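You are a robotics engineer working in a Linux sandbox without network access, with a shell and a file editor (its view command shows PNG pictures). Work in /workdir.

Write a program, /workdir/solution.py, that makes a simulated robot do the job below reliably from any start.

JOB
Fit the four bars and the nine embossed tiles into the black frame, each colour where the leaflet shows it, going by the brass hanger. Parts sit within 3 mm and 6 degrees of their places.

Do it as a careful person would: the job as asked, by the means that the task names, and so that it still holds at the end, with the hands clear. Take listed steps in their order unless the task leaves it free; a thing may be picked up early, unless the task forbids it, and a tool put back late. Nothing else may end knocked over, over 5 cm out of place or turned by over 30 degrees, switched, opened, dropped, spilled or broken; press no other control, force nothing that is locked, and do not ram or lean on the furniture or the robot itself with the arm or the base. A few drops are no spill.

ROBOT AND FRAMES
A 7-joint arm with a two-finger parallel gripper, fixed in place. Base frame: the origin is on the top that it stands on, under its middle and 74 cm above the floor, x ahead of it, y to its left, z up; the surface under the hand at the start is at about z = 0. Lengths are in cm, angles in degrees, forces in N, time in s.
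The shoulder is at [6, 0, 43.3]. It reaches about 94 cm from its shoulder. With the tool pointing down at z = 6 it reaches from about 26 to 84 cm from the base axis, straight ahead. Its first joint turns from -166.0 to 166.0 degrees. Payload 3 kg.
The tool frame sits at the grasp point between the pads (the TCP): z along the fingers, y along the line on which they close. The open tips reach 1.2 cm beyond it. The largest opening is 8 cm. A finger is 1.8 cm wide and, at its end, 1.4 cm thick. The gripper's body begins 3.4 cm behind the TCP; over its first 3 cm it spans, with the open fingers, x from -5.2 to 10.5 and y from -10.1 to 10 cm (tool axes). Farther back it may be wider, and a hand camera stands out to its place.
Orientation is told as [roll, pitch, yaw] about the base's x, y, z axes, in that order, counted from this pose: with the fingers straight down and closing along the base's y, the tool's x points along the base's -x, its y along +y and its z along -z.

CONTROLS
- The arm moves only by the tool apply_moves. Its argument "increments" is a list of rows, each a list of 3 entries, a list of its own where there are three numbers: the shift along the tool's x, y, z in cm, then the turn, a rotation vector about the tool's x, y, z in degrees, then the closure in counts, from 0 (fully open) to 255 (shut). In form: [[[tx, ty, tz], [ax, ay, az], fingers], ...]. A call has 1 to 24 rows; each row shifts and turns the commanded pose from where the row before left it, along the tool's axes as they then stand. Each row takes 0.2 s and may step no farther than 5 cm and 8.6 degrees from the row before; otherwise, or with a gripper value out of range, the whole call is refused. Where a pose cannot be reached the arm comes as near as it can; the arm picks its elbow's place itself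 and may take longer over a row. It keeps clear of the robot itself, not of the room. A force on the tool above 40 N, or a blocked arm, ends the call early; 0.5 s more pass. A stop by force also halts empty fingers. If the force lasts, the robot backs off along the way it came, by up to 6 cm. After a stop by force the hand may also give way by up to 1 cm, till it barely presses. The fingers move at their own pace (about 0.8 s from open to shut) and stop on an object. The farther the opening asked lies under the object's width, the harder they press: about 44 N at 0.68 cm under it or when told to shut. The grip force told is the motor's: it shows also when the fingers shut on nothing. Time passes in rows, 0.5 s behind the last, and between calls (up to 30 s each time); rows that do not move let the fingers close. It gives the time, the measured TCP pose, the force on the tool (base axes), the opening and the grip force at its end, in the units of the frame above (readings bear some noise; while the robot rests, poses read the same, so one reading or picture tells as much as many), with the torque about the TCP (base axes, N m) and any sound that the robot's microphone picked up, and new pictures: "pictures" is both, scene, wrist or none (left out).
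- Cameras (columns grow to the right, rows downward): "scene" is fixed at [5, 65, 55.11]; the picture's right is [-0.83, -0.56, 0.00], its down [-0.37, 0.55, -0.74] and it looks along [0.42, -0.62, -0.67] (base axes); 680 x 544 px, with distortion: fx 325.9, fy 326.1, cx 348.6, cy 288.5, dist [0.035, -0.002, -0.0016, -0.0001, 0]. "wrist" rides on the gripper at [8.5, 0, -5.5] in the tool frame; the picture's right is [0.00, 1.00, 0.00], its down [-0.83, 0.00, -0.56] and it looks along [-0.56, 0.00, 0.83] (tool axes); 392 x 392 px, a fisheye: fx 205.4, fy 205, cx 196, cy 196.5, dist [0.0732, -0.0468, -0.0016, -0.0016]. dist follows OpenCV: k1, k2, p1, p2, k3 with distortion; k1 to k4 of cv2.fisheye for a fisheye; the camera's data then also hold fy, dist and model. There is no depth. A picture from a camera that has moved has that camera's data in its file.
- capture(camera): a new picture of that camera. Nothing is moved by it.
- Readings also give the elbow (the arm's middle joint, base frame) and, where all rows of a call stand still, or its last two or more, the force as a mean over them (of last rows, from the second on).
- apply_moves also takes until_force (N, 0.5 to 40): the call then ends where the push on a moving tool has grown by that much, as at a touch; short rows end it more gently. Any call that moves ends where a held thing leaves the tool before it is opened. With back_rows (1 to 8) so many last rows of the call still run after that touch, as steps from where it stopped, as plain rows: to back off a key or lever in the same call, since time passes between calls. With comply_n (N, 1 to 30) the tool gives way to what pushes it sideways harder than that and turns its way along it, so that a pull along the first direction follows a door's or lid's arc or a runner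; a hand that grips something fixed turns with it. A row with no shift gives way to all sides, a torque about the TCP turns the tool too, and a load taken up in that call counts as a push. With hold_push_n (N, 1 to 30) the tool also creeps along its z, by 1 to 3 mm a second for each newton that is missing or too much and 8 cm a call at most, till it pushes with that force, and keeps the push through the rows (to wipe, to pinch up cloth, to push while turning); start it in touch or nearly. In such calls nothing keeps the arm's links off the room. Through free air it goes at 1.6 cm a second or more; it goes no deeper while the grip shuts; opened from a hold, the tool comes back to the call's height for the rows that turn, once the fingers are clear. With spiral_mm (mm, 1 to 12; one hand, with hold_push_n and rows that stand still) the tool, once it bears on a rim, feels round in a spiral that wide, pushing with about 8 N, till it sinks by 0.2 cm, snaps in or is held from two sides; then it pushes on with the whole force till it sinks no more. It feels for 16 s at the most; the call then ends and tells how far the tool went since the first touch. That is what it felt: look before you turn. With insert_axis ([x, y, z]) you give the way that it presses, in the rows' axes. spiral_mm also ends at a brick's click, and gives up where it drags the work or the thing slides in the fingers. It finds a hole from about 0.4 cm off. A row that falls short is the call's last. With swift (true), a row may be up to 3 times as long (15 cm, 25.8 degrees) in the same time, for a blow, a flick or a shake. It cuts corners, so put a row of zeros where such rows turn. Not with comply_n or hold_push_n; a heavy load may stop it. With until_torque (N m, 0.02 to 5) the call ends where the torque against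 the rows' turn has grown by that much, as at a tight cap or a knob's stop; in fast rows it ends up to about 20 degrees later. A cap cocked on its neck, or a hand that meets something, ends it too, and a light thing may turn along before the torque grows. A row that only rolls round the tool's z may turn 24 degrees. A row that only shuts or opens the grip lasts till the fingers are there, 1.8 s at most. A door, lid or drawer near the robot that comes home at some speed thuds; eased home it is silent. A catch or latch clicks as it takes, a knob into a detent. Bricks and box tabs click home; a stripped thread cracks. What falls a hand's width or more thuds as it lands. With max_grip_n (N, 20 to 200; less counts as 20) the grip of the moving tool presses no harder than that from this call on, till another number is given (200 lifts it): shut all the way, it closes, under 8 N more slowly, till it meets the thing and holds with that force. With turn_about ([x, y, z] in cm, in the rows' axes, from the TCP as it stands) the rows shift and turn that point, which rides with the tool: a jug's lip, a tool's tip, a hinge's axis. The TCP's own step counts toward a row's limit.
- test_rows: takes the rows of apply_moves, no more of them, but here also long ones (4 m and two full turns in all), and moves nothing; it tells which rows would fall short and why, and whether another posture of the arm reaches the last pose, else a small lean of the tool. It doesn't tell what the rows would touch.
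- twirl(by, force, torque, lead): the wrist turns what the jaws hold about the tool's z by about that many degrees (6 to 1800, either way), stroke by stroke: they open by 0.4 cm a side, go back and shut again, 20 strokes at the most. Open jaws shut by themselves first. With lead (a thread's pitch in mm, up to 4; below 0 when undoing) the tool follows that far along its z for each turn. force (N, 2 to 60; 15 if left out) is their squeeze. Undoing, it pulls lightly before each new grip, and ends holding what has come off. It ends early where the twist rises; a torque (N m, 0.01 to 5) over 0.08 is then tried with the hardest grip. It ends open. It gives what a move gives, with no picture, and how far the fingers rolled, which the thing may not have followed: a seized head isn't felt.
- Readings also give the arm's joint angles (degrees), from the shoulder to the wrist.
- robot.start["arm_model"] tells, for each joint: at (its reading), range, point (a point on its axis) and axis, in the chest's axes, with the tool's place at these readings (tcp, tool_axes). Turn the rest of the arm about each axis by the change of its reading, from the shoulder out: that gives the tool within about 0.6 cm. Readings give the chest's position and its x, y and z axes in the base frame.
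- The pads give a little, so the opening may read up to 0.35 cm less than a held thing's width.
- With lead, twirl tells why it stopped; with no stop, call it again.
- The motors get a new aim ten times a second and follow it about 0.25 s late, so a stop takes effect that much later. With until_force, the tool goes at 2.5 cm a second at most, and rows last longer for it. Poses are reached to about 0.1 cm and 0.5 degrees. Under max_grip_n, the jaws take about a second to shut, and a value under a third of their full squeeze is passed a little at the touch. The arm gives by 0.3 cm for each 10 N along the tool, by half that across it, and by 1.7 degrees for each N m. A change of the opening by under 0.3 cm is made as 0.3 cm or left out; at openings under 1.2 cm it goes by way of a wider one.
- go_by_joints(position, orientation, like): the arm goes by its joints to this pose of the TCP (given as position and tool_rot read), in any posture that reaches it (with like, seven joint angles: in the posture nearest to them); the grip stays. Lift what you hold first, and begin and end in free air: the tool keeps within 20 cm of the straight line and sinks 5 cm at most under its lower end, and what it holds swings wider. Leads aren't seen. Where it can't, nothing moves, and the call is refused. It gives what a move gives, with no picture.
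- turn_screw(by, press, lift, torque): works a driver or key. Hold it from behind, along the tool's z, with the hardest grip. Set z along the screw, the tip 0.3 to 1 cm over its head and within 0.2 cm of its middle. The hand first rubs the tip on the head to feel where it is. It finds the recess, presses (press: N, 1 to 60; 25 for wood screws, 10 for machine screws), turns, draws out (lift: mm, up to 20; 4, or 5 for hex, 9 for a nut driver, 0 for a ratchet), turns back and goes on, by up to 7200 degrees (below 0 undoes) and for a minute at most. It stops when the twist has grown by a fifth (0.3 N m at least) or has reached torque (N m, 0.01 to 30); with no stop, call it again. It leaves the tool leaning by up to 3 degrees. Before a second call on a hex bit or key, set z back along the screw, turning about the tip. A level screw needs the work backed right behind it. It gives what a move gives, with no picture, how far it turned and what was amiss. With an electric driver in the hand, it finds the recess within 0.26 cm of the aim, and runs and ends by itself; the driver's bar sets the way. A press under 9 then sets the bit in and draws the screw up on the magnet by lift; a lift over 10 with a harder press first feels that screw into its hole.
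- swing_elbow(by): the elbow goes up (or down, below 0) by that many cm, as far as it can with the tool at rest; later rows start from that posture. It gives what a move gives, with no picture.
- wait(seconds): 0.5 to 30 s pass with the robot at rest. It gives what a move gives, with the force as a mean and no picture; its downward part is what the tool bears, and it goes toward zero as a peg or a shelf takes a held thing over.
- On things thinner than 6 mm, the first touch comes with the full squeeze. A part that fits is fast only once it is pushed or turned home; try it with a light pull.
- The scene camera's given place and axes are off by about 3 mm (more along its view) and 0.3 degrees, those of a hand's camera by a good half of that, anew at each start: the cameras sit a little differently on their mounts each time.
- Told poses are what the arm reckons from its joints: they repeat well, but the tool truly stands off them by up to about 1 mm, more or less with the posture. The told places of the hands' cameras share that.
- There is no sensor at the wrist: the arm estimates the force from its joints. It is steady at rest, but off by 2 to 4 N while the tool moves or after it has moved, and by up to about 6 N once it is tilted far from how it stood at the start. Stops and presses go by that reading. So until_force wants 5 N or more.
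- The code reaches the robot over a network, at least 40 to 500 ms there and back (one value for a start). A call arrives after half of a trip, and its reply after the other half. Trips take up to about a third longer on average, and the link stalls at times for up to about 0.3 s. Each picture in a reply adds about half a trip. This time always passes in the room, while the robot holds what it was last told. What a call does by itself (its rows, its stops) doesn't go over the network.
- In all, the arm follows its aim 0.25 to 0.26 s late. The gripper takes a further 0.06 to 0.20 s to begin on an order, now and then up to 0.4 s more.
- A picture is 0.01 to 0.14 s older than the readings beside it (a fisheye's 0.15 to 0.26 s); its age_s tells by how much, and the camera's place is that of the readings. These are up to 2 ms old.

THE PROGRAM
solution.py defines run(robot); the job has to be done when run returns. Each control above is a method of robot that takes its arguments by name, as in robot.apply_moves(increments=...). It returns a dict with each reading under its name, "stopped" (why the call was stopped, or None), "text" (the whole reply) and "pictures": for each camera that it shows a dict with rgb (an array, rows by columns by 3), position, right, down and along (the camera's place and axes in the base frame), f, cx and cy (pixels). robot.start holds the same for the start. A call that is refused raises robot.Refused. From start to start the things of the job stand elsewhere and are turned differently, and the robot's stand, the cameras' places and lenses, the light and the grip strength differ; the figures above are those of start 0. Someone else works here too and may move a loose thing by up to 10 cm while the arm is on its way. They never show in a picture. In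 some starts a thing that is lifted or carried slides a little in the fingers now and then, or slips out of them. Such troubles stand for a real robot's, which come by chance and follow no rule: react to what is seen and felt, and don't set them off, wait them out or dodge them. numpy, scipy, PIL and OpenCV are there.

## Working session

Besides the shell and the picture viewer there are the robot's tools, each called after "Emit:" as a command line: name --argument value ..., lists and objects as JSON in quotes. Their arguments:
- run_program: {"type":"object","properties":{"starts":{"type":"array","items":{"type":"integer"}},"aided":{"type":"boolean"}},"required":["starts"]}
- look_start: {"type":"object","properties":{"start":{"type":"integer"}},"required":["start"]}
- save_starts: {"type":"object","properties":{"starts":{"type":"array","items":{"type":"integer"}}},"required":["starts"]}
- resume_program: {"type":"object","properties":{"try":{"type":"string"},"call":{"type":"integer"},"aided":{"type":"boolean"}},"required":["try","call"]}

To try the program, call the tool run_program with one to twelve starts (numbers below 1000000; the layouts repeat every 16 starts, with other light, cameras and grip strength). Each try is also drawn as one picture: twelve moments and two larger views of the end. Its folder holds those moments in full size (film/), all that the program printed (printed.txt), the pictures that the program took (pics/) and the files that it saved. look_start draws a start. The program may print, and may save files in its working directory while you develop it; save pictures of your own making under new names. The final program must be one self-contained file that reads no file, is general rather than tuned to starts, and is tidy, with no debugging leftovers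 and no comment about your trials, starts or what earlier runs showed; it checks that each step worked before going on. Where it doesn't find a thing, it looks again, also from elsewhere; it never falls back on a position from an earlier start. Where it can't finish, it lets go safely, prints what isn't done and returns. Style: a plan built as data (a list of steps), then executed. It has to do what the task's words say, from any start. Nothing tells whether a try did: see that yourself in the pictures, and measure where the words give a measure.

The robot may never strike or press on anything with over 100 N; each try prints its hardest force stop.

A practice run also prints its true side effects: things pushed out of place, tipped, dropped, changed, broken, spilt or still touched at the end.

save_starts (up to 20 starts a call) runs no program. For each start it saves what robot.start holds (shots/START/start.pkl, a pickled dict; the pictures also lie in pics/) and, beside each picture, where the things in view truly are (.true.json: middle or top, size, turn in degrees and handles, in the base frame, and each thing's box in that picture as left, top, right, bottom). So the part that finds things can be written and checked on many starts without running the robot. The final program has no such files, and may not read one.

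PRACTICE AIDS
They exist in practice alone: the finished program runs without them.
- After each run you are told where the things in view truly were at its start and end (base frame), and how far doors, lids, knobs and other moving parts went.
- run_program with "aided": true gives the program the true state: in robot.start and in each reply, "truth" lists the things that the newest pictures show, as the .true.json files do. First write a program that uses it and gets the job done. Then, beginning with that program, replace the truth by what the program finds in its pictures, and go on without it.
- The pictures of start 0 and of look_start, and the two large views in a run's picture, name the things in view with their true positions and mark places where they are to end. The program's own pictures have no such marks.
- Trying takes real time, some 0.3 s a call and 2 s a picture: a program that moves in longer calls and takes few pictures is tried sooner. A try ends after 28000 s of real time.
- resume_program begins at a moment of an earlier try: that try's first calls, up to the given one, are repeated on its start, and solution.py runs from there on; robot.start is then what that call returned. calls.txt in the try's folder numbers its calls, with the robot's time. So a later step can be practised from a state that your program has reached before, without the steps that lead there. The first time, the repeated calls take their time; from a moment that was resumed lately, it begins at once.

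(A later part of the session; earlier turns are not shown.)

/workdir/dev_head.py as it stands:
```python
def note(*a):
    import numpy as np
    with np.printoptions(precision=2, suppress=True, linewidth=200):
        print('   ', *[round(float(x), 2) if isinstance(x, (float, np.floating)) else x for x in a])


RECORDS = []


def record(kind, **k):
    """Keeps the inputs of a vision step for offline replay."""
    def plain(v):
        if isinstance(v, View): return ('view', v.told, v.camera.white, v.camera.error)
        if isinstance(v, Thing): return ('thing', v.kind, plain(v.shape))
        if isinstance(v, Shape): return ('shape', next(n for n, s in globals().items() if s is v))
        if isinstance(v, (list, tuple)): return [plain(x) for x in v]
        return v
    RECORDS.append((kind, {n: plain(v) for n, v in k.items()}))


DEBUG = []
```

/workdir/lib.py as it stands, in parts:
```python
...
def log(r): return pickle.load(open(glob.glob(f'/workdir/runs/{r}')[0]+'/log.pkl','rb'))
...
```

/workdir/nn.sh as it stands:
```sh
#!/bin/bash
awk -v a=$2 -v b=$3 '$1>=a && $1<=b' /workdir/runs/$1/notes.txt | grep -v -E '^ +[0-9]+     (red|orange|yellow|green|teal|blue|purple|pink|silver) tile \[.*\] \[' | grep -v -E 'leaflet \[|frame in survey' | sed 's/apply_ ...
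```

Emit:
run_program --starts '[32,34,36,39,40,43,45,46]' --aided true

```text
start 32: the program ran to its end; ended at 633 s after 387 calls; force stops 0; side effects: none; picture: runs/018_start32/film.png
truly, at the start (base frame, cm): tile frame middle [31.1, 17.7, 0.9], turned -88.0 degrees; dark bar middle [20.9, 40.7, 1.4], turned -80.0 degrees; dark bar middle [30.2, 50.1, 1.4], turned -83.0 degrees; pale bar middle [25.2, 45.9, 1.4], turned 104.0 degrees; pale bar middle [40.8, 47.2, 1.4], turned 114.0 degrees; purple embossed tile middle [33.0, -6.9, 1.9], turned -56.0 degrees; orange embossed tile middle [42.0, -14.3, 1.9], turned 14.0 degrees; teal embossed tile middle [21.1, -6.0, 1.9], turned -88.0 degrees; green embossed tile middle [21.4, -13.6, 1.9], turned -88.0 degrees; silver embossed tile middle [37.5, 3.6, 1.9], turned -177.0 degrees; pink embossed tile middle [20.9, 1.6, 1.9], turned -88.0 degrees; red embossed tile middle [40.5, -5.4, 1.9], turned 147.0 degrees; blue embossed tile middle [28.5, 1.8, 1.9], turned -88.0 degrees; yellow embossed tile middle [31.4, -20.2, 1.8], turned -121.0 degrees; tile panel leaflet middle [57.6, 20.2, 13.3], turned -87.0 degrees; frame bar board middle [28.6, 50.9, 0.4], turned -83.0 degrees
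truly, at the end (base frame, cm): tile frame middle [31.5, 17.5, 0.9], turned -88.0 degrees; dark bar middle [33.6, 17.6, 1.2], turned -88.0 degrees; dark bar middle [28.1, 17.3, 1.2], turned -88.0 degrees; pale bar middle [30.7, 20.2, 1.2], turned 2.0 degrees; pale bar middle [31.0, 14.7, 1.2], turned 2.0 degrees; purple embossed tile middle [25.2, 22.7, 1.7], turned 2.0 degrees; orange embossed tile middle [25.4, 17.3, 1.7], turned -176.0 degrees; teal embossed tile middle [25.6, 11.7, 1.7], turned -88.0 degrees; green embossed tile middle [30.7, 22.9, 1.7], turned -88.0 degrees; silver embossed tile middle [30.8, 17.3, 1.7], turned -178.0 degrees; pink embossed tile middle [31.0, 12.0, 1.7], turned -88.0 degrees; red embossed tile middle [35.9, 23.0, 1.7], turned -178.0 degrees; blue embossed tile middle [36.2, 17.6, 1.7], turned 2.0 degrees; yellow embossed tile middle [36.4, 12.2, 1.7], turned -87.0 degrees; tile panel leaflet middle [57.6, 20.2, 13.3], turned -87.0 degrees; inked tile board middle [29.7, -6.7, 0.4], turned -88.0 degrees
 271     unfolded 0 0 [  36.    4.   16.    0.    0. -177.] [   8.    4.   -0.  172.    1.    4. -177.]
 339 Trouble at 'fit the teal tile': the teal tile can't be reached
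 343     unfolded 0 0 [38. 12. 19. -0.  0.  3.] [ 25.  -0.  -5. 166.  -1.  14.  18.]
 354       press teal tile 0.24
 387     unfolded 0 0 [ 38.  20.  19.   0.   0. 125.] [ 30.   4.   2. 160.  -0.  16. -94.]
 387 All four bars and nine tiles sit in the frame.

start 34: the program ran to its end; ended at 615 s after 363 calls; force stops 0; side effects: none; picture: runs/018_start34/film.png
truly, at the start (base frame, cm): tile frame middle [33.4, 30.8, 0.9], turned -82.0 degrees; dark bar middle [13.0, 60.2, 1.1], turned -133.0 degrees; dark bar middle [31.5, 59.8, 1.4], turned -90.0 degrees; pale bar middle [25.7, 64.3, 1.4], turned 81.0 degrees; pale bar middle [36.0, 53.4, 1.4], turned 75.0 degrees; purple embossed tile middle [27.4, 3.1, 1.9], turned -53.0 degrees; orange embossed tile middle [42.0, -5.8, 1.7], turned 3.0 degrees; teal embossed tile middle [21.1, 6.2, 1.9], turned -98.0 degrees; green embossed tile middle [20.1, -1.4, 1.9], turned -98.0 degrees; silver embossed tile middle [41.6, 13.9, 1.9], turned -63.0 degrees; pink embossed tile middle [22.1, 13.7, 1.9], turned -98.0 degrees; red embossed tile middle [39.8, 2.0, 1.9], turned -127.0 degrees; blue embossed tile middle [30.2, 14.6, 1.9], turned 131.0 degrees; yellow embossed tile middle [26.4, -5.1, 1.9], turned 89.0 degrees; craft foil roll middle [63.0, -18.0, 7.5], turned 90.0 degrees; inked tile board middle [29.5, 4.0, 0.4], turned -98.0 degrees
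truly, at the end (base frame, cm): tile frame middle [33.9, 30.4, 0.9], turned -83.0 degrees; dark bar middle [30.6, 30.0, 1.2], turned -83.0 degrees; dark bar middle [35.9, 30.7, 1.2], turned -83.0 degrees; pale bar middle [33.6, 27.7, 1.2], turned 7.0 degrees; pale bar middle [32.9, 33.0, 1.2], turned 7.0 degrees; purple embossed tile middle [27.3, 35.0, 1.7], turned 7.0 degrees; orange embossed tile middle [27.8, 29.6, 1.7], turned 97.0 degrees; teal embossed tile middle [28.5, 24.2, 1.7], turned -83.0 degrees; green embossed tile middle [32.5, 35.6, 1.7], turned -83.0 degrees; silver embossed tile middle [33.2, 30.3, 1.7], turned 8.0 degrees; pink embossed tile middle [33.9, 24.9, 1.7], turned -82.0 degrees; red embossed tile middle [37.8, 36.4, 1.7], turned -83.0 degrees; blue embossed tile middle [38.7, 31.0, 1.7], turned -173.0 degrees; yellow embossed tile middle [39.2, 25.6, 1.7], turned 98.0 degrees; tile panel leaflet middle [56.3, 40.1, 13.3], turned -89.0 degrees; frame bar board middle [30.0, 60.8, 0.4], turned -90.0 degrees
.  0. 90.] [ 64.  42.  -0.  98.  -0.  40. -27.]
  92 Trouble at 'fit the second pale bar': the fingers missed the pale bar
 101     not unfolded [ 27. -23. -47. 165. -33.  46. -10.]
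 102     unfolded 0 0 [38.  2. 19.  0.  0. 20.] [  6.  -3.  -3. 170.  -0.  13. -16.]
 102     not unfolded [  6.  -3.  -3. 170.  -0.  13. -16.]
 103     unfolded 0 0 [38. 65. 19. -0. -0. -0.] [63. 47.  1. 84. -1. 49. 64.]
 104     unfolded 0 0 [36. 65. 16. -0.  0. 76.] [ 64.  50.   1.  83.  -1.  47. -10.]
 194     unfolded 2 0 [ 36.  -1.  16.  39.  -2. 169.] [  -3.    9.   -1.  156.    2.   41. -178.]
 317 Trouble at 'fit the orange tile': stopped in row 3: the held thing left the tool; the commanded pose is now the measured one
 360       press purple tile 0.04
 363     unfolded 0 0 [ 38.  35.  19.   0.  -0. 180.] [  48.   15.   -1.  142.    0.   23. -133.]
 363 All four bars and nine tiles sit in the frame.

start 36: the program ran to its end; ended at 653 s after 370 calls; force stops 1, the hardest at 40 N; side effects: none; picture: runs/018_start36/film.png
truly, at the start (base frame, cm): tile frame middle [31.6, 19.4, 0.9], turned -80.0 degrees; dark bar middle [18.0, 44.3, 1.4], turned 55.0 degrees; dark bar middle [31.8, 47.8, 1.4], turned 90.0 degrees; pale bar middle [25.6, 46.2, 1.4], turned -92.0 degrees; pale bar middle [40.7, 39.7, 1.4], turned 80.0 degrees; purple embossed tile middle [25.9, -4.9, 1.9], turned -16.0 degrees; orange embossed tile middle [42.9, -15.1, 1.6], turned 56.0 degrees; teal embossed tile middle [19.5, -6.6, 1.9], turned -89.0 degrees; green embossed tile middle [19.7, -14.2, 1.9], turned -89.0 degrees; silver embossed tile middle [42.0, -1.6, 1.7], turned -93.0 degrees; pink embossed tile middle [19.4, 1.0, 1.9], turned -89.0 degrees; red embossed tile middle [34.7, -6.2, 1.9], turned -89.0 degrees; blue embossed tile middle [28.2, 4.7, 1.9], turned 176.0 degrees; yellow embossed tile middle [28.6, -18.9, 1.9], turned 121.0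 degrees; frame bar board middle [29.1, 47.1, 0.4], turned -92.0 degrees; tile panel leaflet middle [55.9, 19.8, 13.3], turned -93.0 degrees
truly, at the end (base frame, cm): tile frame middle [31.6, 19.2, 0.9], turned -80.0 degrees; dark bar middle [28.3, 18.6, 1.2], turned 100.0 degrees; dark bar middle [33.6, 19.5, 1.2], turned 100.0 degrees; pale bar middle [31.3, 16.4, 1.2], turned -170.0 degrees; pale bar middle [30.5, 21.8, 1.2], turned 10.0 degrees; purple embossed tile middle [24.7, 23.5, 1.7], turned 10.0 degrees; orange embossed tile middle [25.5, 18.3, 1.7], turned 100.0 degrees; teal embossed tile middle [26.6, 12.8, 1.7], turned -80.0 degrees; green embossed tile middle [30.0, 24.4, 1.7], turned -80.0 degrees; silver embossed tile middle [30.8, 19.1, 1.7], turned 100.0 degrees; pink embossed tile middle [31.7, 13.7, 1.7], turned -80.0 degrees; red embossed tile middle [35.4, 25.3, 1.7], turned -81.0 degrees; blue embossed tile middle [36.2, 19.9, 1.7], turned -80.0 degrees; yellow embossed tile middle [37.2, 14.7, 1.7], turned -170.0 degrees; tile panel leaflet middle [55.9, 19.8, 13.3], turned -93.0 degrees; inked tile board middle [28.2, -7.4, 0.4], turned -89.0 degrees
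  18     unfolded 0 0 [36. 48. 16. -0. -0. 90.] [ 57.  29.   1. 124.  -1.  27. -31.]
  68 Trouble at 'fit the first pale bar': stopped in row 7: the force on the tool changed by as much as was asked; the commanded pose now lies on the 
  78     unfolded 0 0 [ 36.  46.  16. -13.  16.  79.] [ 60.  33.  -1. 113.  -8.  52. -16.]
 242     unfolded 0 0 [36. -1. 16. -2.  4. -3.] [ -4.   3.   0. 170. -12.  12.  11.]
 267     unfolded 0 0 [ 36.  -5.  16.  27.  -4. 161.] [ -11.    6.    1.  160.    4.   33. -177.]
 331     unfolded 0 0 [ 36. -15.  16.  13.   9. 145.] [ -17.    7.   -9.  161.  -19.   22. -153.]
 363       press yellow tile 0.03
 367       press teal tile 0.27
 370     unfolded 0 0 [38. 13. 19. -0.  0. 10.] [ 26.   0.  -3. 166.   0.  15.  12.]
 370 All four bars and nine tiles sit in the frame.

start 39: the program ran to its end; ended at 647 s after 344 calls; force stops 0; side effects: none; picture: runs/018_start39/film.png
truly, at the start (base frame, cm): tile frame middle [28.8, 34.5, 0.9], turned -83.0 degrees; dark bar middle [18.0, 57.2, 1.4], turned -53.0 degrees; dark bar middle [29.4, 62.8, 1.4], turned -79.0 degrees; pale bar middle [28.4, 54.6, 1.4], turned 101.0 degrees; pale bar middle [34.7, 69.2, 1.4], turned 77.0 degrees; purple embossed tile middle [28.2, 10.9, 1.9], turned 31.0 degrees; orange embossed tile middle [42.3, -1.0, 1.7], turned -72.0 degrees; teal embossed tile middle [21.3, 10.4, 1.9], turned -99.0 degrees; green embossed tile middle [20.2, 2.9, 1.9], turned -99.0 degrees; silver embossed tile middle [42.2, 18.8, 1.9], turned 89.0 degrees; pink embossed tile middle [22.5, 17.9, 1.9], turned -99.0 degrees; red embossed tile middle [39.3, 13.0, 1.9], turned -162.0 degrees; blue embossed tile middle [30.0, 18.3, 1.9], turned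 123.0 degrees; yellow embossed tile middle [28.9, -1.1, 1.9], turned 29.0 degrees; frame bar board middle [27.7, 63.5, 0.4], turned -79.0 degrees; tile panel leaflet middle [58.5, 39.1, 13.3], turned -90.0 degrees
truly, at the end (base frame, cm): tile frame middle [29.1, 34.0, 0.9], turned -82.0 degrees; dark bar middle [31.1, 34.2, 1.2], turned -82.0 degrees; dark bar middle [25.8, 33.5, 1.2], turned -82.0 degrees; pale bar middle [28.1, 36.5, 1.2], turned 8.0 degrees; pale bar middle [28.9, 31.2, 1.2], turned 8.0 degrees; purple embossed tile middle [22.4, 38.4, 1.7], turned 7.0 degrees; orange embossed tile middle [23.1, 33.1, 1.7], turned 8.0 degrees; teal embossed tile middle [23.9, 27.7, 1.7], turned -82.0 degrees; green embossed tile middle [27.6, 39.2, 1.7], turned -82.0 degrees; silver embossed tile middle [28.4, 33.9, 1.7], turned 98.0 degrees; pink embossed tile middle [29.2, 28.5, 1.7], turned -82.0 degrees; red embossed tile middle [33.0, 39.9, 1.7], turned -82.0 degrees; blue embossed tile middle [33.8, 34.6, 1.7], turned 99.0 degrees; yellow embossed tile middle [34.5, 29.3, 1.7], turned 99.0 degrees; tile panel leaflet middle [58.5, 39.1, 13.3], turned -90.0 degrees; frame bar board middle [27.7, 63.5, 0.4], turned -79.0 degrees
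  18     unfolded 0 0 [ 36.  57.  16.   0.   0. 127.] [ 60.  39.   3. 104.  -3.  37. -63.]
  79       press dark bar 0.02
  83       press dark bar 0.04
 196     unfolded 0 0 [ 36.   3.  16.  38.  -3. 167.] [   3.    9.    0.  156.    8.   41. -175.]
 264     unfolded 0 0 [36. 11. 16. -2. 10. 31.] [ 22.   6.  -2. 163.  -4.  21.  -7.]
 341       press purple tile -0.0
 344     unfolded 0 0 [38. 38. 19.  0. -0.  8.] [ 50.  18.   0. 137.  -1.  25.  43.]
 344 All four bars and nine tiles sit in the frame.

start 40: the program ran to its end; ended at 483 s after 330 calls; force stops 0; side effects: none; picture: runs/018_start40/film.png
truly, at the start (base frame, cm): tile frame middle [33.0, 35.3, 0.9], turned -89.0 degrees; dark bar middle [13.4, 55.9, 1.1], turned 54.0 degrees; dark bar middle [30.5, 62.4, 1.4], turned -93.0 degrees; pale bar middle [25.5, 62.6, 1.4], turned -93.0 degrees; pale bar middle [35.9, 54.5, 1.4], turned 97.0 degrees; purple embossed tile middle [28.4, 7.0, 1.9], turned -89.0 degrees; orange embossed tile middle [43.0, -6.0, 1.8], turned -109.0 degrees; teal embossed tile middle [20.8, 6.9, 1.9], turned -89.0 degrees; green embossed tile middle [20.9, -0.7, 1.9], turned -89.0 degrees; silver embossed tile middle [36.4, 13.3, 1.9], turned -175.0 degrees; pink embossed tile middle [20.8, 14.5, 1.9], turned -89.0 degrees; red embossed tile middle [37.8, 7.0, 1.9], turned 146.0 degrees; blue embossed tile middle [33.6, 20.2, 1.6], turned 90.0 degrees; yellow embossed tile middle [34.9, -4.9, 1.9], turned -50.0 degrees; frame bar board middle [29.1, 63.4, 0.4], turned -93.0 degrees
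truly, at the end (base frame, cm): tile frame middle [32.3, 34.8, 0.9], turned -89.0 degrees; dark bar middle [28.9, 34.8, 1.2], turned 91.0 degrees; dark bar middle [34.4, 34.8, 1.2], turned -89.0 degrees; pale bar middle [31.7, 32.1, 1.2], turned -179.0 degrees; pale bar middle [31.6, 37.5, 1.2], turned 1.0 degrees; purple embossed tile middle [26.2, 40.1, 1.7], turned -90.0 degrees; orange embossed tile middle [26.2, 34.6, 1.7], turned 1.0 degrees; teal embossed tile middle [26.3, 29.2, 1.7], turned -89.0 degrees; green embossed tile middle [31.6, 40.2, 1.7], turned -90.0 degrees; silver embossed tile middle [31.6, 34.8, 1.7], turned -179.0 degrees; pink embossed tile middle [31.7, 29.4, 1.7], turned -89.0 degrees; red embossed tile middle [37.0, 40.4, 1.7], turned -179.0 degrees; blue embossed tile middle [37.0, 34.8, 1.7], turned 91.0 degrees; yellow embossed tile middle [37.1, 29.5, 1.7], turned 2.0 degrees; tile panel leaflet middle [58.1, 36.2, 13.3], turned -90.0 degrees; frame bar board middle [29.1, 63.4, 0.4], turned -93.0 degrees
  18     unfolded 0 0 [36. 62. 16. -0.  0. 86.] [ 66.  46.  -2.  92.   1.  43. -23.]
 138       press red tile -0.01
 252     unfolded 0 0 [36.  7. 16. -0. 10.  0.] [ 11.   4.   3. 165.   6.  20.   7.]
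 299       press teal tile -0.01
 330     unfolded 0 0 [ 38.  36.  19.   0.   0. 143.] [ 46.  16.   2. 141.  -1.  24. -94.]
 330 All four bars and nine tiles sit in the frame.

start 43: the program ran to its end; ended at 889 s after 409 calls; force stops 1, the hardest at 40 N; side effects: none; picture: runs/018_start43/film.png
truly, at the start (base frame, cm): tile frame middle [34.3, 14.7, 0.9], turned -88.0 degrees; dark bar middle [16.6, 31.5, 1.3], turned -140.0 degrees; dark bar middle [31.1, 43.0, 1.4], turned -86.0 degrees; pale bar middle [26.1, 42.7, 1.4], turned -86.0 degrees; pale bar middle [38.5, 47.1, 1.4], turned 116.0 degrees; purple embossed tile middle [31.5, -10.3, 1.9], turned -6.0 degrees; orange embossed tile middle [37.5, -24.4, 1.9], turned 78.0 degrees; teal embossed tile middle [23.8, -10.5, 1.9], turned 97.0 degrees; green embossed tile middle [20.8, -19.6, 1.9], turned -92.0 degrees; silver embossed tile middle [40.5, 0.6, 1.6], turned -70.0 degrees; pink embossed tile middle [21.3, -4.4, 1.9], turned -92.0 degrees; red embossed tile middle [43.5, -11.6, 1.7], turned 168.0 degrees; blue embossed tile middle [28.9, -4.7, 1.9], turned -92.0 degrees; yellow embossed tile middle [26.5, -23.0, 1.9], turned 180.0 degrees; frame bar board middle [29.5, 43.9, 0.4], turned -86.0 degrees; tile panel leaflet middle [58.3, 13.2, 13.3], turned -90.0 degrees
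truly, at the end (base frame, cm): tile frame middle [34.1, 13.6, 0.9], turned -88.0 degrees; dark bar middle [36.1, 13.6, 1.2], turned 92.0 degrees; dark bar middle [30.7, 13.5, 1.2], turned -88.0 degrees; pale bar middle [33.3, 16.3, 1.2], turned -178.0 degrees; pale bar middle [33.5, 10.9, 1.2], turned 2.0 degrees; purple embossed tile middle [27.8, 18.8, 1.7], turned 92.0 degrees; orange embossed tile middle [28.0, 13.5, 1.7], turned -178.0 degrees; teal embossed tile middle [28.2, 7.8, 1.7], turned 92.0 degrees; green embossed tile middle [33.3, 19.0, 1.7], turned 2.0 degrees; silver embossed tile middle [33.4, 13.7, 1.7], turned -88.0 degrees; pink embossed tile middle [33.5, 8.2, 1.7], turned -88.0 degrees; red embossed tile middle [38.6, 19.1, 1.7], turned -178.0 degrees; blue embossed tile middle [38.8, 13.8, 1.7], turned 2.0 degrees; yellow embossed tile middle [38.9, 8.4, 1.7], turned -88.0 degrees; tile panel leaflet middle [58.3, 13.2, 13.3], turned -90.0 degrees; frame bar board middle [29.5, 43.9, 0.4], turned -86.0 degrees
.]
 234 Trouble at 'fit the pink tile': stopped in row 6: the force on the tool changed by as much as was asked; the commanded pose now lies on the row's
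 242     unfolded 0 0 [ 38.  18.  19.   0.  -0. -20.] [ 28.   3.   2. 162.  -0.  15.  50.]
 254 Trouble at 'fit the pink tile': stopped in row 7: the force on the tool changed by as much as was asked; the commanded pose now lies on the row's
 256     unfolded 0 0 [ 38.  -5.  19.  -0.  -0. 178.] [ -17.   -3.    9.  169.    3.   13. -188.]
 262     unfolded 0 0 [38. 12. 19. -0. -0.  0.] [ 16.  -0.   4. 166.  -1.  14.  21.]
 291     unfolded 0 0 [36.  1. 16. -9.  8. 19.] [  4.   4.  -4. 167. -32.  19.  12.]
 343       press purple tile 0.03
 369       press teal tile 0.25
 406       press purple tile 0.04
 409     unfolded 0 0 [38. 19. 19.  0. -0.  2.] [ 30.   3.   0. 161.  -0.  16.  28.]
 409 All four bars and nine tiles sit in the frame.

start 45: the program ran to its end; ended at 755 s after 390 calls; force stops 0; side effects: none; picture: runs/018_start45/film.png
truly, at the start (base frame, cm): tile frame middle [29.7, 14.1, 0.9], turned -2.0 degrees; dark bar middle [20.5, 37.3, 1.4], turned 79.0 degrees; dark bar middle [33.6, 35.7, 1.4], turned 91.0 degrees; pale bar middle [25.9, 46.1, 1.4], turned -91.0 degrees; pale bar middle [41.1, 40.7, 1.4], turned 107.0 degrees; purple embossed tile middle [29.0, -13.3, 1.9], turned -84.0 degrees; orange embossed tile middle [42.1, -20.3, 1.9], turned 61.0 degrees; teal embossed tile middle [21.4, -14.1, 1.9], turned -84.0 degrees; green embossed tile middle [22.2, -21.7, 1.9], turned -84.0 degrees; silver embossed tile middle [35.8, -2.2, 1.9], turned 29.0 degrees; pink embossed tile middle [22.6, -8.2, 1.9], turned 94.0 degrees; red embossed tile middle [37.4, -9.6, 1.9], turned -117.0 degrees; blue embossed tile middle [28.1, -5.8, 1.9], turned -84.0 degrees; yellow embossed tile middle [33.4, -23.1, 1.9],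 turned 52.0 degrees; tile panel leaflet middle [58.2, 12.9, 13.3], turned -91.0 degrees; frame bar board middle [29.9, 42.7, 0.4], turned -86.0 degrees
truly, at the end (base frame, cm): tile frame middle [29.8, 13.7, 0.9], turned -2.0 degrees; dark bar middle [29.7, 10.4, 1.2], turned -2.0 degrees; dark bar middle [29.9, 15.8, 1.2], turned -2.0 degrees; pale bar middle [32.5, 13.0, 1.2], turned -92.0 degrees; pale bar middle [27.1, 13.2, 1.2], turned 88.0 degrees; purple embossed tile middle [24.1, 7.8, 1.7], turned -92.0 degrees; orange embossed tile middle [29.5, 7.6, 1.7], turned 88.0 degrees; teal embossed tile middle [35.1, 7.4, 1.7], turned -2.0 degrees; green embossed tile middle [24.4, 13.2, 1.7], turned -2.0 degrees; silver embossed tile middle [29.9, 13.0, 1.7], turned 88.0 degrees; pink embossed tile middle [35.1, 12.8, 1.7], turned 178.0 degrees; red embossed tile middle [24.7, 18.6, 1.7], turned -92.0 degrees; blue embossed tile middle [30.0, 18.4, 1.7], turned -93.0 degrees; yellow embossed tile middle [35.3, 18.3, 1.7], turned 88.0 degrees; tile panel leaflet middle [58.2, 12.9, 13.3], turned -91.0 degrees; inked tile board middle [30.1, -14.2, 0.4], turned -84.0 degrees
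  94 Trouble at 'fit the second pale bar': the fingers missed the pale bar
 104     unfolded 0 0 [36. 40. 16.  0. -0. 88.] [ 50.  22.   2. 137.  -2.  21. -33.]
 225     staging pink tile
 225     staging teal tile
 226     unfolded 0 0 [ 36. -15.  16.  19.  21. -83.] [-40.  10.   8. 155.  33.  37.  22.]
 298     unfolded 0 -60 [ 36. -13.  16.  -1.  10.   6.] [ 20.   8. -40. 162.   3.  20. -29.]
 321     unfolded 0 0 [ 36. -21.  16.   0.   0.  -0.] [-34.  10.  -1. 160.   0.  10. -36.]
 376       press orange tile 0.28
 380     unfolded 0 0 [38. 14. 19.  0. -0. 29.] [ 26.   1.  -1. 165.   1.  14.  -6.]
 387       press green tile 0.28
 390     unfolded 0 0 [38. 13. 19. -0. -0. -2.] [ 22.   0.   0. 166.  -0.  14.  24.]
 390 All four bars and nine tiles sit in the frame.

start 46: the program ran to its end; ended at 651 s after 400 calls; force stops 0; side effects: none; picture: runs/018_start46/film.png
truly, at the start (base frame, cm): tile frame middle [27.6, 26.6, 0.9], turned -84.0 degrees; dark bar middle [14.0, 46.4, 1.4], turned -68.0 degrees; dark bar middle [25.8, 55.6, 1.4], turned -78.0 degrees; pale bar middle [20.9, 54.6, 1.4], turned -78.0 degrees; pale bar middle [32.6, 62.2, 1.4], turned -35.0 degrees; purple embossed tile middle [24.9, -0.3, 1.9], turned -89.0 degrees; orange embossed tile middle [37.4, -16.4, 1.5], turned 38.0 degrees; teal embossed tile middle [17.3, -0.4, 1.9], turned -89.0 degrees; green embossed tile middle [17.5, -8.0, 1.9], turned -89.0 degrees; silver embossed tile middle [34.4, 10.2, 1.9], turned -35.0 degrees; pink embossed tile middle [17.1, 7.2, 1.9], turned -89.0 degrees; red embossed tile middle [35.2, -5.5, 1.9], turned -71.0 degrees; blue embossed tile middle [26.7, 10.3, 1.9], turned -57.0 degrees; yellow embossed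 tile middle [25.8, -14.7, 1.8], turned 163.0 degrees; tile panel leaflet middle [51.0, 25.2, 13.3], turned -89.0 degrees; inked tile board middle [25.9, -1.2, 0.4], turned -89.0 degrees
truly, at the end (base frame, cm): tile frame middle [27.3, 26.7, 0.9], turned -84.0 degrees; dark bar middle [29.3, 26.9, 1.2], turned -84.0 degrees; dark bar middle [24.0, 26.3, 1.2], turned -84.0 degrees; pale bar middle [26.4, 29.3, 1.2], turned -174.0 degrees; pale bar middle [26.9, 23.9, 1.2], turned 6.0 degrees; purple embossed tile middle [20.7, 31.3, 1.7], turned -84.0 degrees; orange embossed tile middle [21.2, 26.1, 1.7], turned 96.0 degrees; teal embossed tile middle [21.9, 20.6, 1.7], turned 6.0 degrees; green embossed tile middle [26.0, 32.0, 1.7], turned -83.0 degrees; silver embossed tile middle [26.6, 26.5, 1.7], turned 6.0 degrees; pink embossed tile middle [27.2, 21.2, 1.7], turned -84.0 degrees; red embossed tile middle [31.3, 32.5, 1.7], turned 6.0 degrees; blue embossed tile middle [31.9, 27.2, 1.7], turned 6.0 degrees; yellow embossed tile middle [32.6, 21.9, 1.7], turned -83.0 degrees; tile panel leaflet middle [51.0, 25.2, 13.3], turned -89.0 degrees; frame bar board middle [24.1, 56.3, 0.4], turned -78.0 degrees
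.  -9.  61.  -5.]
 234       press green tile -0.02
 235     staging pink tile
 235     staging teal tile
 238     not unfolded [ 55.  15.   2. 158.  -3.   7.  54.]
 239     unfolded 0 0 [38. 32. 19.  0. -0.  6.] [ 43.  12.   2. 146.  -1.  21.  40.]
 239     not unfolded [ 43.  12.   2. 146.  -1.  21.  40.]
 240     unfolded 0 0 [ 38.  -0.  19.  -0.   0. 180.] [   4.   -3.   -5.  170.   -2.   13. -179.]
 241     unfolded 0 0 [  36.   -0.   16.  -48.   -0. -173.] [  -2.   11.    1.  152.   -1.   48. -181.]
 256     staging pink tile
 256 Trouble at 'fit the pink tile': there is no way to take the pink tile
 268     unfolded 0 0 [  36.    7.   21.  -48.   -1. -173.] [   6.    3.    5.  152.    6.   56. -174.]
 341       press purple tile -0.0
 400     unfolded 0 0 [ 38.  28.  19.  -0.   0. 142.] [  40.    9.    1.  151.   -1.   20. -100.]
 400 All four bars and nine tiles sit in the frame.
```

```bash
cd /workdir && grep -E 'passed its limit|hardest' runs/018_start{36,43}/notes.txt | cut -c1-200; echo; ./nn.sh 018_start36 60 70 150; echo; ./nn.sh 018_start43 212 256 150 | grep -v -E 'bar \[|hanger'
```

```text
runs/018_start36/notes.txt: 351       ## 351 apply_moves stopped in row 1: the force on the tool passed its limit at 40 N (the readings are from after the stop); the commanded pose is now
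runs/018_start43/notes.txt: 395       ## 395 apply_moves stopped in row 1: the force on the tool passed its limit at 40 N (the readings are from after the stop); the commanded pose is now

 62 frame [ 0.19 0.13 -0.04 0.01 0.04 -0.37] 0.95
 62 seat dark bar [-0.07 -0.01 0.13 -0.49 1.07 0.07] 0.88 0.28
 64 pale bar [ 0. 0.23 1.05 -15. 0. 0. ] 2.6 0.05 131.0
 65 seen [ 0.04 -0.07 -0.01 0. -0. 0.06] 0.0 0.87 [ 77. 39. -22. 133. -2. 5. -17.]
 68 ## 68 touch 7
 68 Trouble at 'fit the first pale bar': stopped in row 7: the force on the tool changed by as much as was asked; the commanded pose now lies on the r

 217 grip [ 0.16 0.04 0.08 -0.09 -1.03 0.01] [0.41 0.48 0.41]
 217 frame [-0.01 0.06 -0.01 -0.09 -0.06 0.09] 0.91
 225 in (1, 1) 0.5 -0.01 [-0.1 1. 0.6]
 228 frame [-0.01 -0.16 0.02 0.05 -0.01 0.07] 0.94
 228 seat green tile [ 0.07 0.07 -0.01 0.64 -0.71 0.59] 0.82 0.04
 228 home or caught 0.61 0.22
 230 pink tile [ -0.53 0. 1.3 0. -26. 0. ] 5.4 0.5 485.5
 231 seen [ 0.23 0.07 -0. -0. 0. 0.15] 0.0 0.72 [ -38. 22. 15. 167. -43. 22. -158.]
 234 ## 234 touch 6
 234 Trouble at 'fit the pink tile': stopped in row 6: the force on the tool changed by as much as was asked; the commanded pose now lies on the row's
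 242 unfolded 0 0 [ 38. 18. 19. 0. -0. -20.] [ 28. 3. 2. 162. -0. 15. 50.]
 248 pink tile [ 0.18 0. 1.32 0. -31. 0. ] 5.4 0.5 523.5
 251 seen [-0.21 0.11 -0. 0. -0. 0.28] 0.0 0.82 [ -74. 34. 43. 162. -62. 43. -144.]
 254 ## 254 touch 7
 254 Trouble at 'fit the pink tile': stopped in row 7: the force on the tool changed by as much as was asked; the commanded pose now lies on the row's
 256 unfolded 0 0 [ 38. -5. 19. -0. -0. 178.] [ -17. -3. 9. 169. 3. 13. -188.]
```

```bash
cd /workdir && export OMP_NUM_THREADS=1; cat > t33.py <<'EOF'
from lib import *
# t33.py RUN a b : calls
L=log(sys.argv[1])
for i in range(int(sys.argv[2]),int(sys.argv[3])+1):
    n,kw,r=L[i]
    if n=='test_rows' or not isinstance(r,dict): continue
    inc=kw.get('increments',[])
    print(i,n[:5],len(inc),inc and np.round(inc[0][0],2),inc and inc[0][2],{k:v for k,v in kw.items() if k.startswith('until')} or '','p',np.array(r['position']),np.round(r['tool_rot']),'F',np.array(r['wrist_force']),r['opening'],np.round(r['joint angles']),(r['stopped'] or '')[:18])
EOF
python3 t33.py 018_start36 344 353; ./nn.sh 018_start36 335 356; echo; python3 t33.py 018_start43 390 397;  ./nn.sh 018_start43 380 400
```

```text
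344 apply 3 [-0.01 -0.03 -0.2 ] 255  p [25.62 18.13  5.03] [   4.    5. -170.] F [-0.2 -1.5 -0.4] 3.93 [  60.   37.  -10.  168.    2.  -25. -139.] 
345 apply 4 [-0.01 -0.01  0.13] 255 {'until_force': 12} p [25.59 18.13  4.49] [   4.    5. -170.] F [-0.5 -2.6  0.6] 3.93 [  60.   38.   -9.  167.    2.  -25. -139.] 
346 apply 3 [-0.11 -0.   -0.01] 255 {'until_force': 12} p [25.29 18.07  4.48] [   4.    5. -170.] F [ 0.  -0.3 -0.7] 3.93 [  60.   38.   -9.  167.    2.  -26. -139.] 
347 apply 2 [ 0.09 -0.    0.09] 255 {'until_force': 12} p [25.45 18.12  4.3 ] [   4.    0. -170.] F [-0.3 -1.2  0.5] 3.93 [  54.   36.   -8.  166.   -3.  -19. -140.] 
348 apply 3 [ 0.   -0.11 -0.01] 255 {'until_force': 12} p [25.44 18.43  4.26] [   4.    0. -170.] F [ 1.2 -4.1  0.4] 3.93 [  54.   36.   -7.  166.   -3.  -19. -139.] 
349 apply 2 [-0.    0.07  0.13] 255 {'until_force': 12} p [25.44 18.31  4.09] [  -1.   -0. -170.] F [ 1.1 -2.1  1.1] 3.93 [  46.   38.   -5.  166.   -9.  -24. -140.] 
350 apply 1 [0. 0. 0.] 255 {'until_force': 5} p [25.43 18.3   4.05] [  -1.   -0. -170.] F [ 0.9 -2.   1. ] 3.93 [  46.   38.   -5.  166.   -9.  -24. -140.] 
351 apply 1 [-0. -0.  0.] 105  p [25.43 18.3   4.06] [  -1.   -0. -170.] F [ 1.  -1.4  1.1] 4.73 [  46.   38.   -5.  166.   -9.  -24. -140.] stopped in row 1: 
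352 apply 2 [ 0. -0.  0.] 105  p [25.43 18.3   4.06] [  -1.   -0. -170.] F [ 1.2 -1.2  0.9] 4.73 [  46.   38.   -5.  166.   -9.  -24. -140.] 
353 apply 5 [ 0.    0.   -2.75] 105  p [25.46 18.24  9.59] [  -1.   -0. -170.] F [-0.9 -2.3 -0.9] 4.73 [  45.   22.   -5.  172.  -11.  -15. -140.] 
 342 grip [-0.03 -0.02 0.11 0.5 0.07 -0.2 ] [0.69 0.61 0.52]
 342 frame [ 0.07 -0.01 -0.04 -0.03 0.06 -0.12] 0.91
 350 in (1, -1) 0.9 -0.02 [ 0.9 -2. 1. ]
 351 ## 351 apply_moves stopped in row 1: the force on the tool passed its limit at 40 N (the readings are from after the stop); t
 353 frame [-0.03 0.12 0.01 -0.12 -0.02 0.02] 0.94
 353 seat orange tile [ 0.02 -0.09 0.06 0.39 0.85 0.58] 0.79 0.1
 353 home or caught 0.57 0.25
 356 frame [-0.04 -0. -0. 0.07 -0.04 -0.02] 0.96

390 apply 3 [0.11 0.   0.01] 255 {'until_force': 12} p [28.15 13.83  4.77] [5. 4. 2.] F [-0.2  0.3 -1.4] 3.94 [ 22.  36.  -0. 167. -18. -21.  37.] 
391 apply 2 [-0.12 -0.    0.08] 255 {'until_force': 12} p [28.26 13.83  4.6 ] [5. 9. 1.] F [ 0.3 -1.   0.7] 3.94 [ 14.  35.   4. 164. -23. -12.  38.] 
392 apply 3 [ 0.   -0.11 -0.01] 255 {'until_force': 12} p [28.35 13.55  4.57] [5. 9. 2.] F [-1.8  2.2 -0.1] 3.94 [ 13.  35.   4. 164. -23. -13.  38.] 
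393 apply 3 [-0.01  0.05  0.09] 255 {'until_force': 12} p [28.28 13.72  4.31] [-0.  9.  0.] F [-0.8  1.2  0. ] 3.94 [ 22.  34.   1. 164. -18.  -9.  40.] 
394 apply 2 [-0.02  0.    0.1 ] 255 {'until_force': 5} p [28.31 13.7   4.11] [-0. 10.  0.] F [-0.7  0.3  0.6] 3.94 [ 22.  34.   1. 163. -18.  -9.  40.] 
395 apply 1 [-0.  0.  0.] 105  p [28.29 13.7   4.18] [ 0. 10.  0.] F [-2.9 -1.   0.6] 4.32 [ 22.  34.   1. 164. -19. -10.  40.] stopped in row 1: 
396 apply 2 [-0. -0.  0.] 105  p [28.27 13.69  4.14] [-0. 10.  0.] F [-3.3  0.   1.3] 4.72 [ 22.  34.   1. 164. -19.  -9.  40.] 
397 apply 5 [ 0.    0.   -2.75] 105  p [29.24 13.73  9.53] [-0. 10.  0.] F [ 0.3 -0.4  0.9] 4.72 [ 10.  20.  10. 168. -20.   1.  40.] 
 386 grip [-0.03 -0.07 -0.04 0.01 0.56 0.2 ] [0.7 0.59 0.52]
 386 frame [ 0.07 -0. -0.01 0.05 0.04 -0.04] 0.89
 394 in (-1, -1) 0.7 -0.07 [-0.7 0.3 0.6]
 395 ## 395 apply_moves stopped in row 1: the force on the tool passed its limit at 40 N (the readings are from after the stop); t
 397 frame [-0.29 -0.48 0. -0.06 -0.03 0.95] 0.89
 397 seat orange tile [-0.01 0. 0.01 -1.98 0.62 -1.94] 0.59 0.1
 397 home or caught 0.44 0.36
 399 frame [ 0.04 -0.03 -0.01 0.01 0.06 0.02] 0.96
```

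```bash
cd /workdir && export OMP_NUM_THREADS=1; cat > t34.py <<'EOF'
from lib import *
# t34.py RUN call kind : truth just before and after
L=log(sys.argv[1]); c=int(sys.argv[2])
for step in (-1,1):
    i=c
    while not (isinstance(L[i][2],dict) and L[i][2].get('pictures') and any(t['name'].startswith(sys.argv[3]) for t in L[i][2]['truth'])): i+=step
    print('  truth',i,[(t['centre'],t['yaw'],t['tilt']) for t in L[i][2]['truth'] if t['name'].startswith(sys.argv[3])])
EOF
python3 t33.py 018_start36 65 69; python3 t34.py 018_start36 68 pale;  python3 t33.py 018_start43 231 235; python3 t34.py 018_start43 234 pink; python3 t33.py 018_start43 251 255; python3 t34.py 018_start43 254 pink; python3 t34.py 018_start34 92 pale; python3 t34.py 018_start45 94 pale
```

```text
65 apply 9 [-3.11 -2.28 -0.08] 172  p [38.86 40.05  8.3 ] [-15.  -0.  80.] F [-0.6 -1.8 -0.2] 2.62 [ 77.  39. -22. 133.  -2.   5. -17.] 
67 apply 1 [-0.04 -0.06  2.53] 172  p [39.54 39.93  5.84] [-15.  -0.  80.] F [-0.1 -2.   0.1] 2.62 [ 75.  44. -20. 130.  -2.   3. -17.] 
68 apply 7 [0.  0.  0.5] 172 {'until_force': 8} p [40.39 39.83  2.69] [-15.  -0.  80.] F [-0.2 -2.   1.9] 2.62 [ 72.  49. -19. 127.  -2.   1. -17.] stopped in row 7: 
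69 apply 3 [-0.    0.   -1.77] 172  p [39.01 39.98  7.79] [-15.  -0.  80.] F [ 2.1 -2.4 -1.9] 2.62 [ 77.  40. -22. 132.  -2.   4. -17.] 
  truth 65 [([25.6, 46.2, 1.4], -92.0, 0), ([40.7, 39.7, 1.4], 80.0, 0)]
  truth 71 [([25.6, 46.2, 1.4], -92.0, 0), ([40.7, 39.7, 1.4], 80.0, 0)]
231 apply 9 [-1.83  4.05  0.31] 83  p [24.66 -4.59  8.49] [ -0. -26. 179.] F [-2.1  1.5  2.5] 5.35 [ -38.   22.   15.  167.  -43.   22. -158.] 
233 apply 1 [-0.21  0.07  2.6 ] 83  p [23.39 -4.61  6.25] [ -0. -26. 179.] F [0.1 0.9 1.8] 5.35 [ -32.   28.    6.  166.  -50.   17. -152.] 
234 apply 8 [ 0.   -0.    0.44] 83 {'until_force': 8} p [22.45 -4.64  4.48] [  0. -26. 179.] F [-0.7  1.1  2.1] 5.35 [ -27.   33.    0.  164.  -56.   13. -147.] stopped in row 6: 
235 apply 2 [-0.    0.   -1.76] 83  p [24.   -4.63  7.66] [ -0. -26. 179.] F [-1.5 -0.3  0.2] 5.35 [ -35.   24.   11.  167.  -46.   20. -156.] 
  truth 231 [([21.3, -4.4, 1.9], -92.0, 0)]
  truth 239 [([21.3, -4.4, 1.9], -92.0, 0)]
251 apply 11 [1.22 1.63 0.04] 83  p [23.83 -4.51  8.42] [  0. -31. 178.] F [-1.2 -0.4 -0.4] 5.35 [ -74.   34.   43.  162.  -62.   43. -144.] 
253 apply 1 [0.18 0.1  2.39] 83  p [22.74 -4.62  6.3 ] [  0. -31. 178.] F [-1.2 -0.6  1.5] 5.35 [ -71.   38.   36.  161.  -69.   41. -140.] 
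254 apply 8 [-0.   -0.    0.44] 83 {'until_force': 8} p [21.6  -4.66  4.47] [  0. -31. 178.] F [-0.8  1.8  2.8] 5.35 [ -68.   42.   31.  160.  -75.   40. -136.] stopped in row 7: 
255 apply 2 [ 0.   -0.   -1.77] 83  p [23.44 -4.66  7.49] [  0. -31. 178.] F [-0.7  0.4 -0.4] 5.35 [ -72.   35.   39.  162.  -65.   41. -143.] 
  truth 251 [([21.3, -4.4, 1.9], -92.0, 0)]
  truth 259 [([21.3, -4.4, 1.9], -92.0, 0)]
  truth 87 [([25.7, 64.3, 1.4], 81.0, 0), ([33.1, 34.1, 1.2], 7.0, 0)]
  truth 95 [([32.7, 65.5, 1.4], 77.0, 0), ([33.1, 34.1, 1.2], 7.0, 0)]
  truth 89 [([25.9, 46.1, 1.4], -91.0, 0), ([27.7, 14.2, 1.2], 88.0, 0)]
  truth 97 [([22.0, 39.6, 1.4], -92.0, 0), ([27.7, 14.2, 1.2], 88.0, 0)]
```

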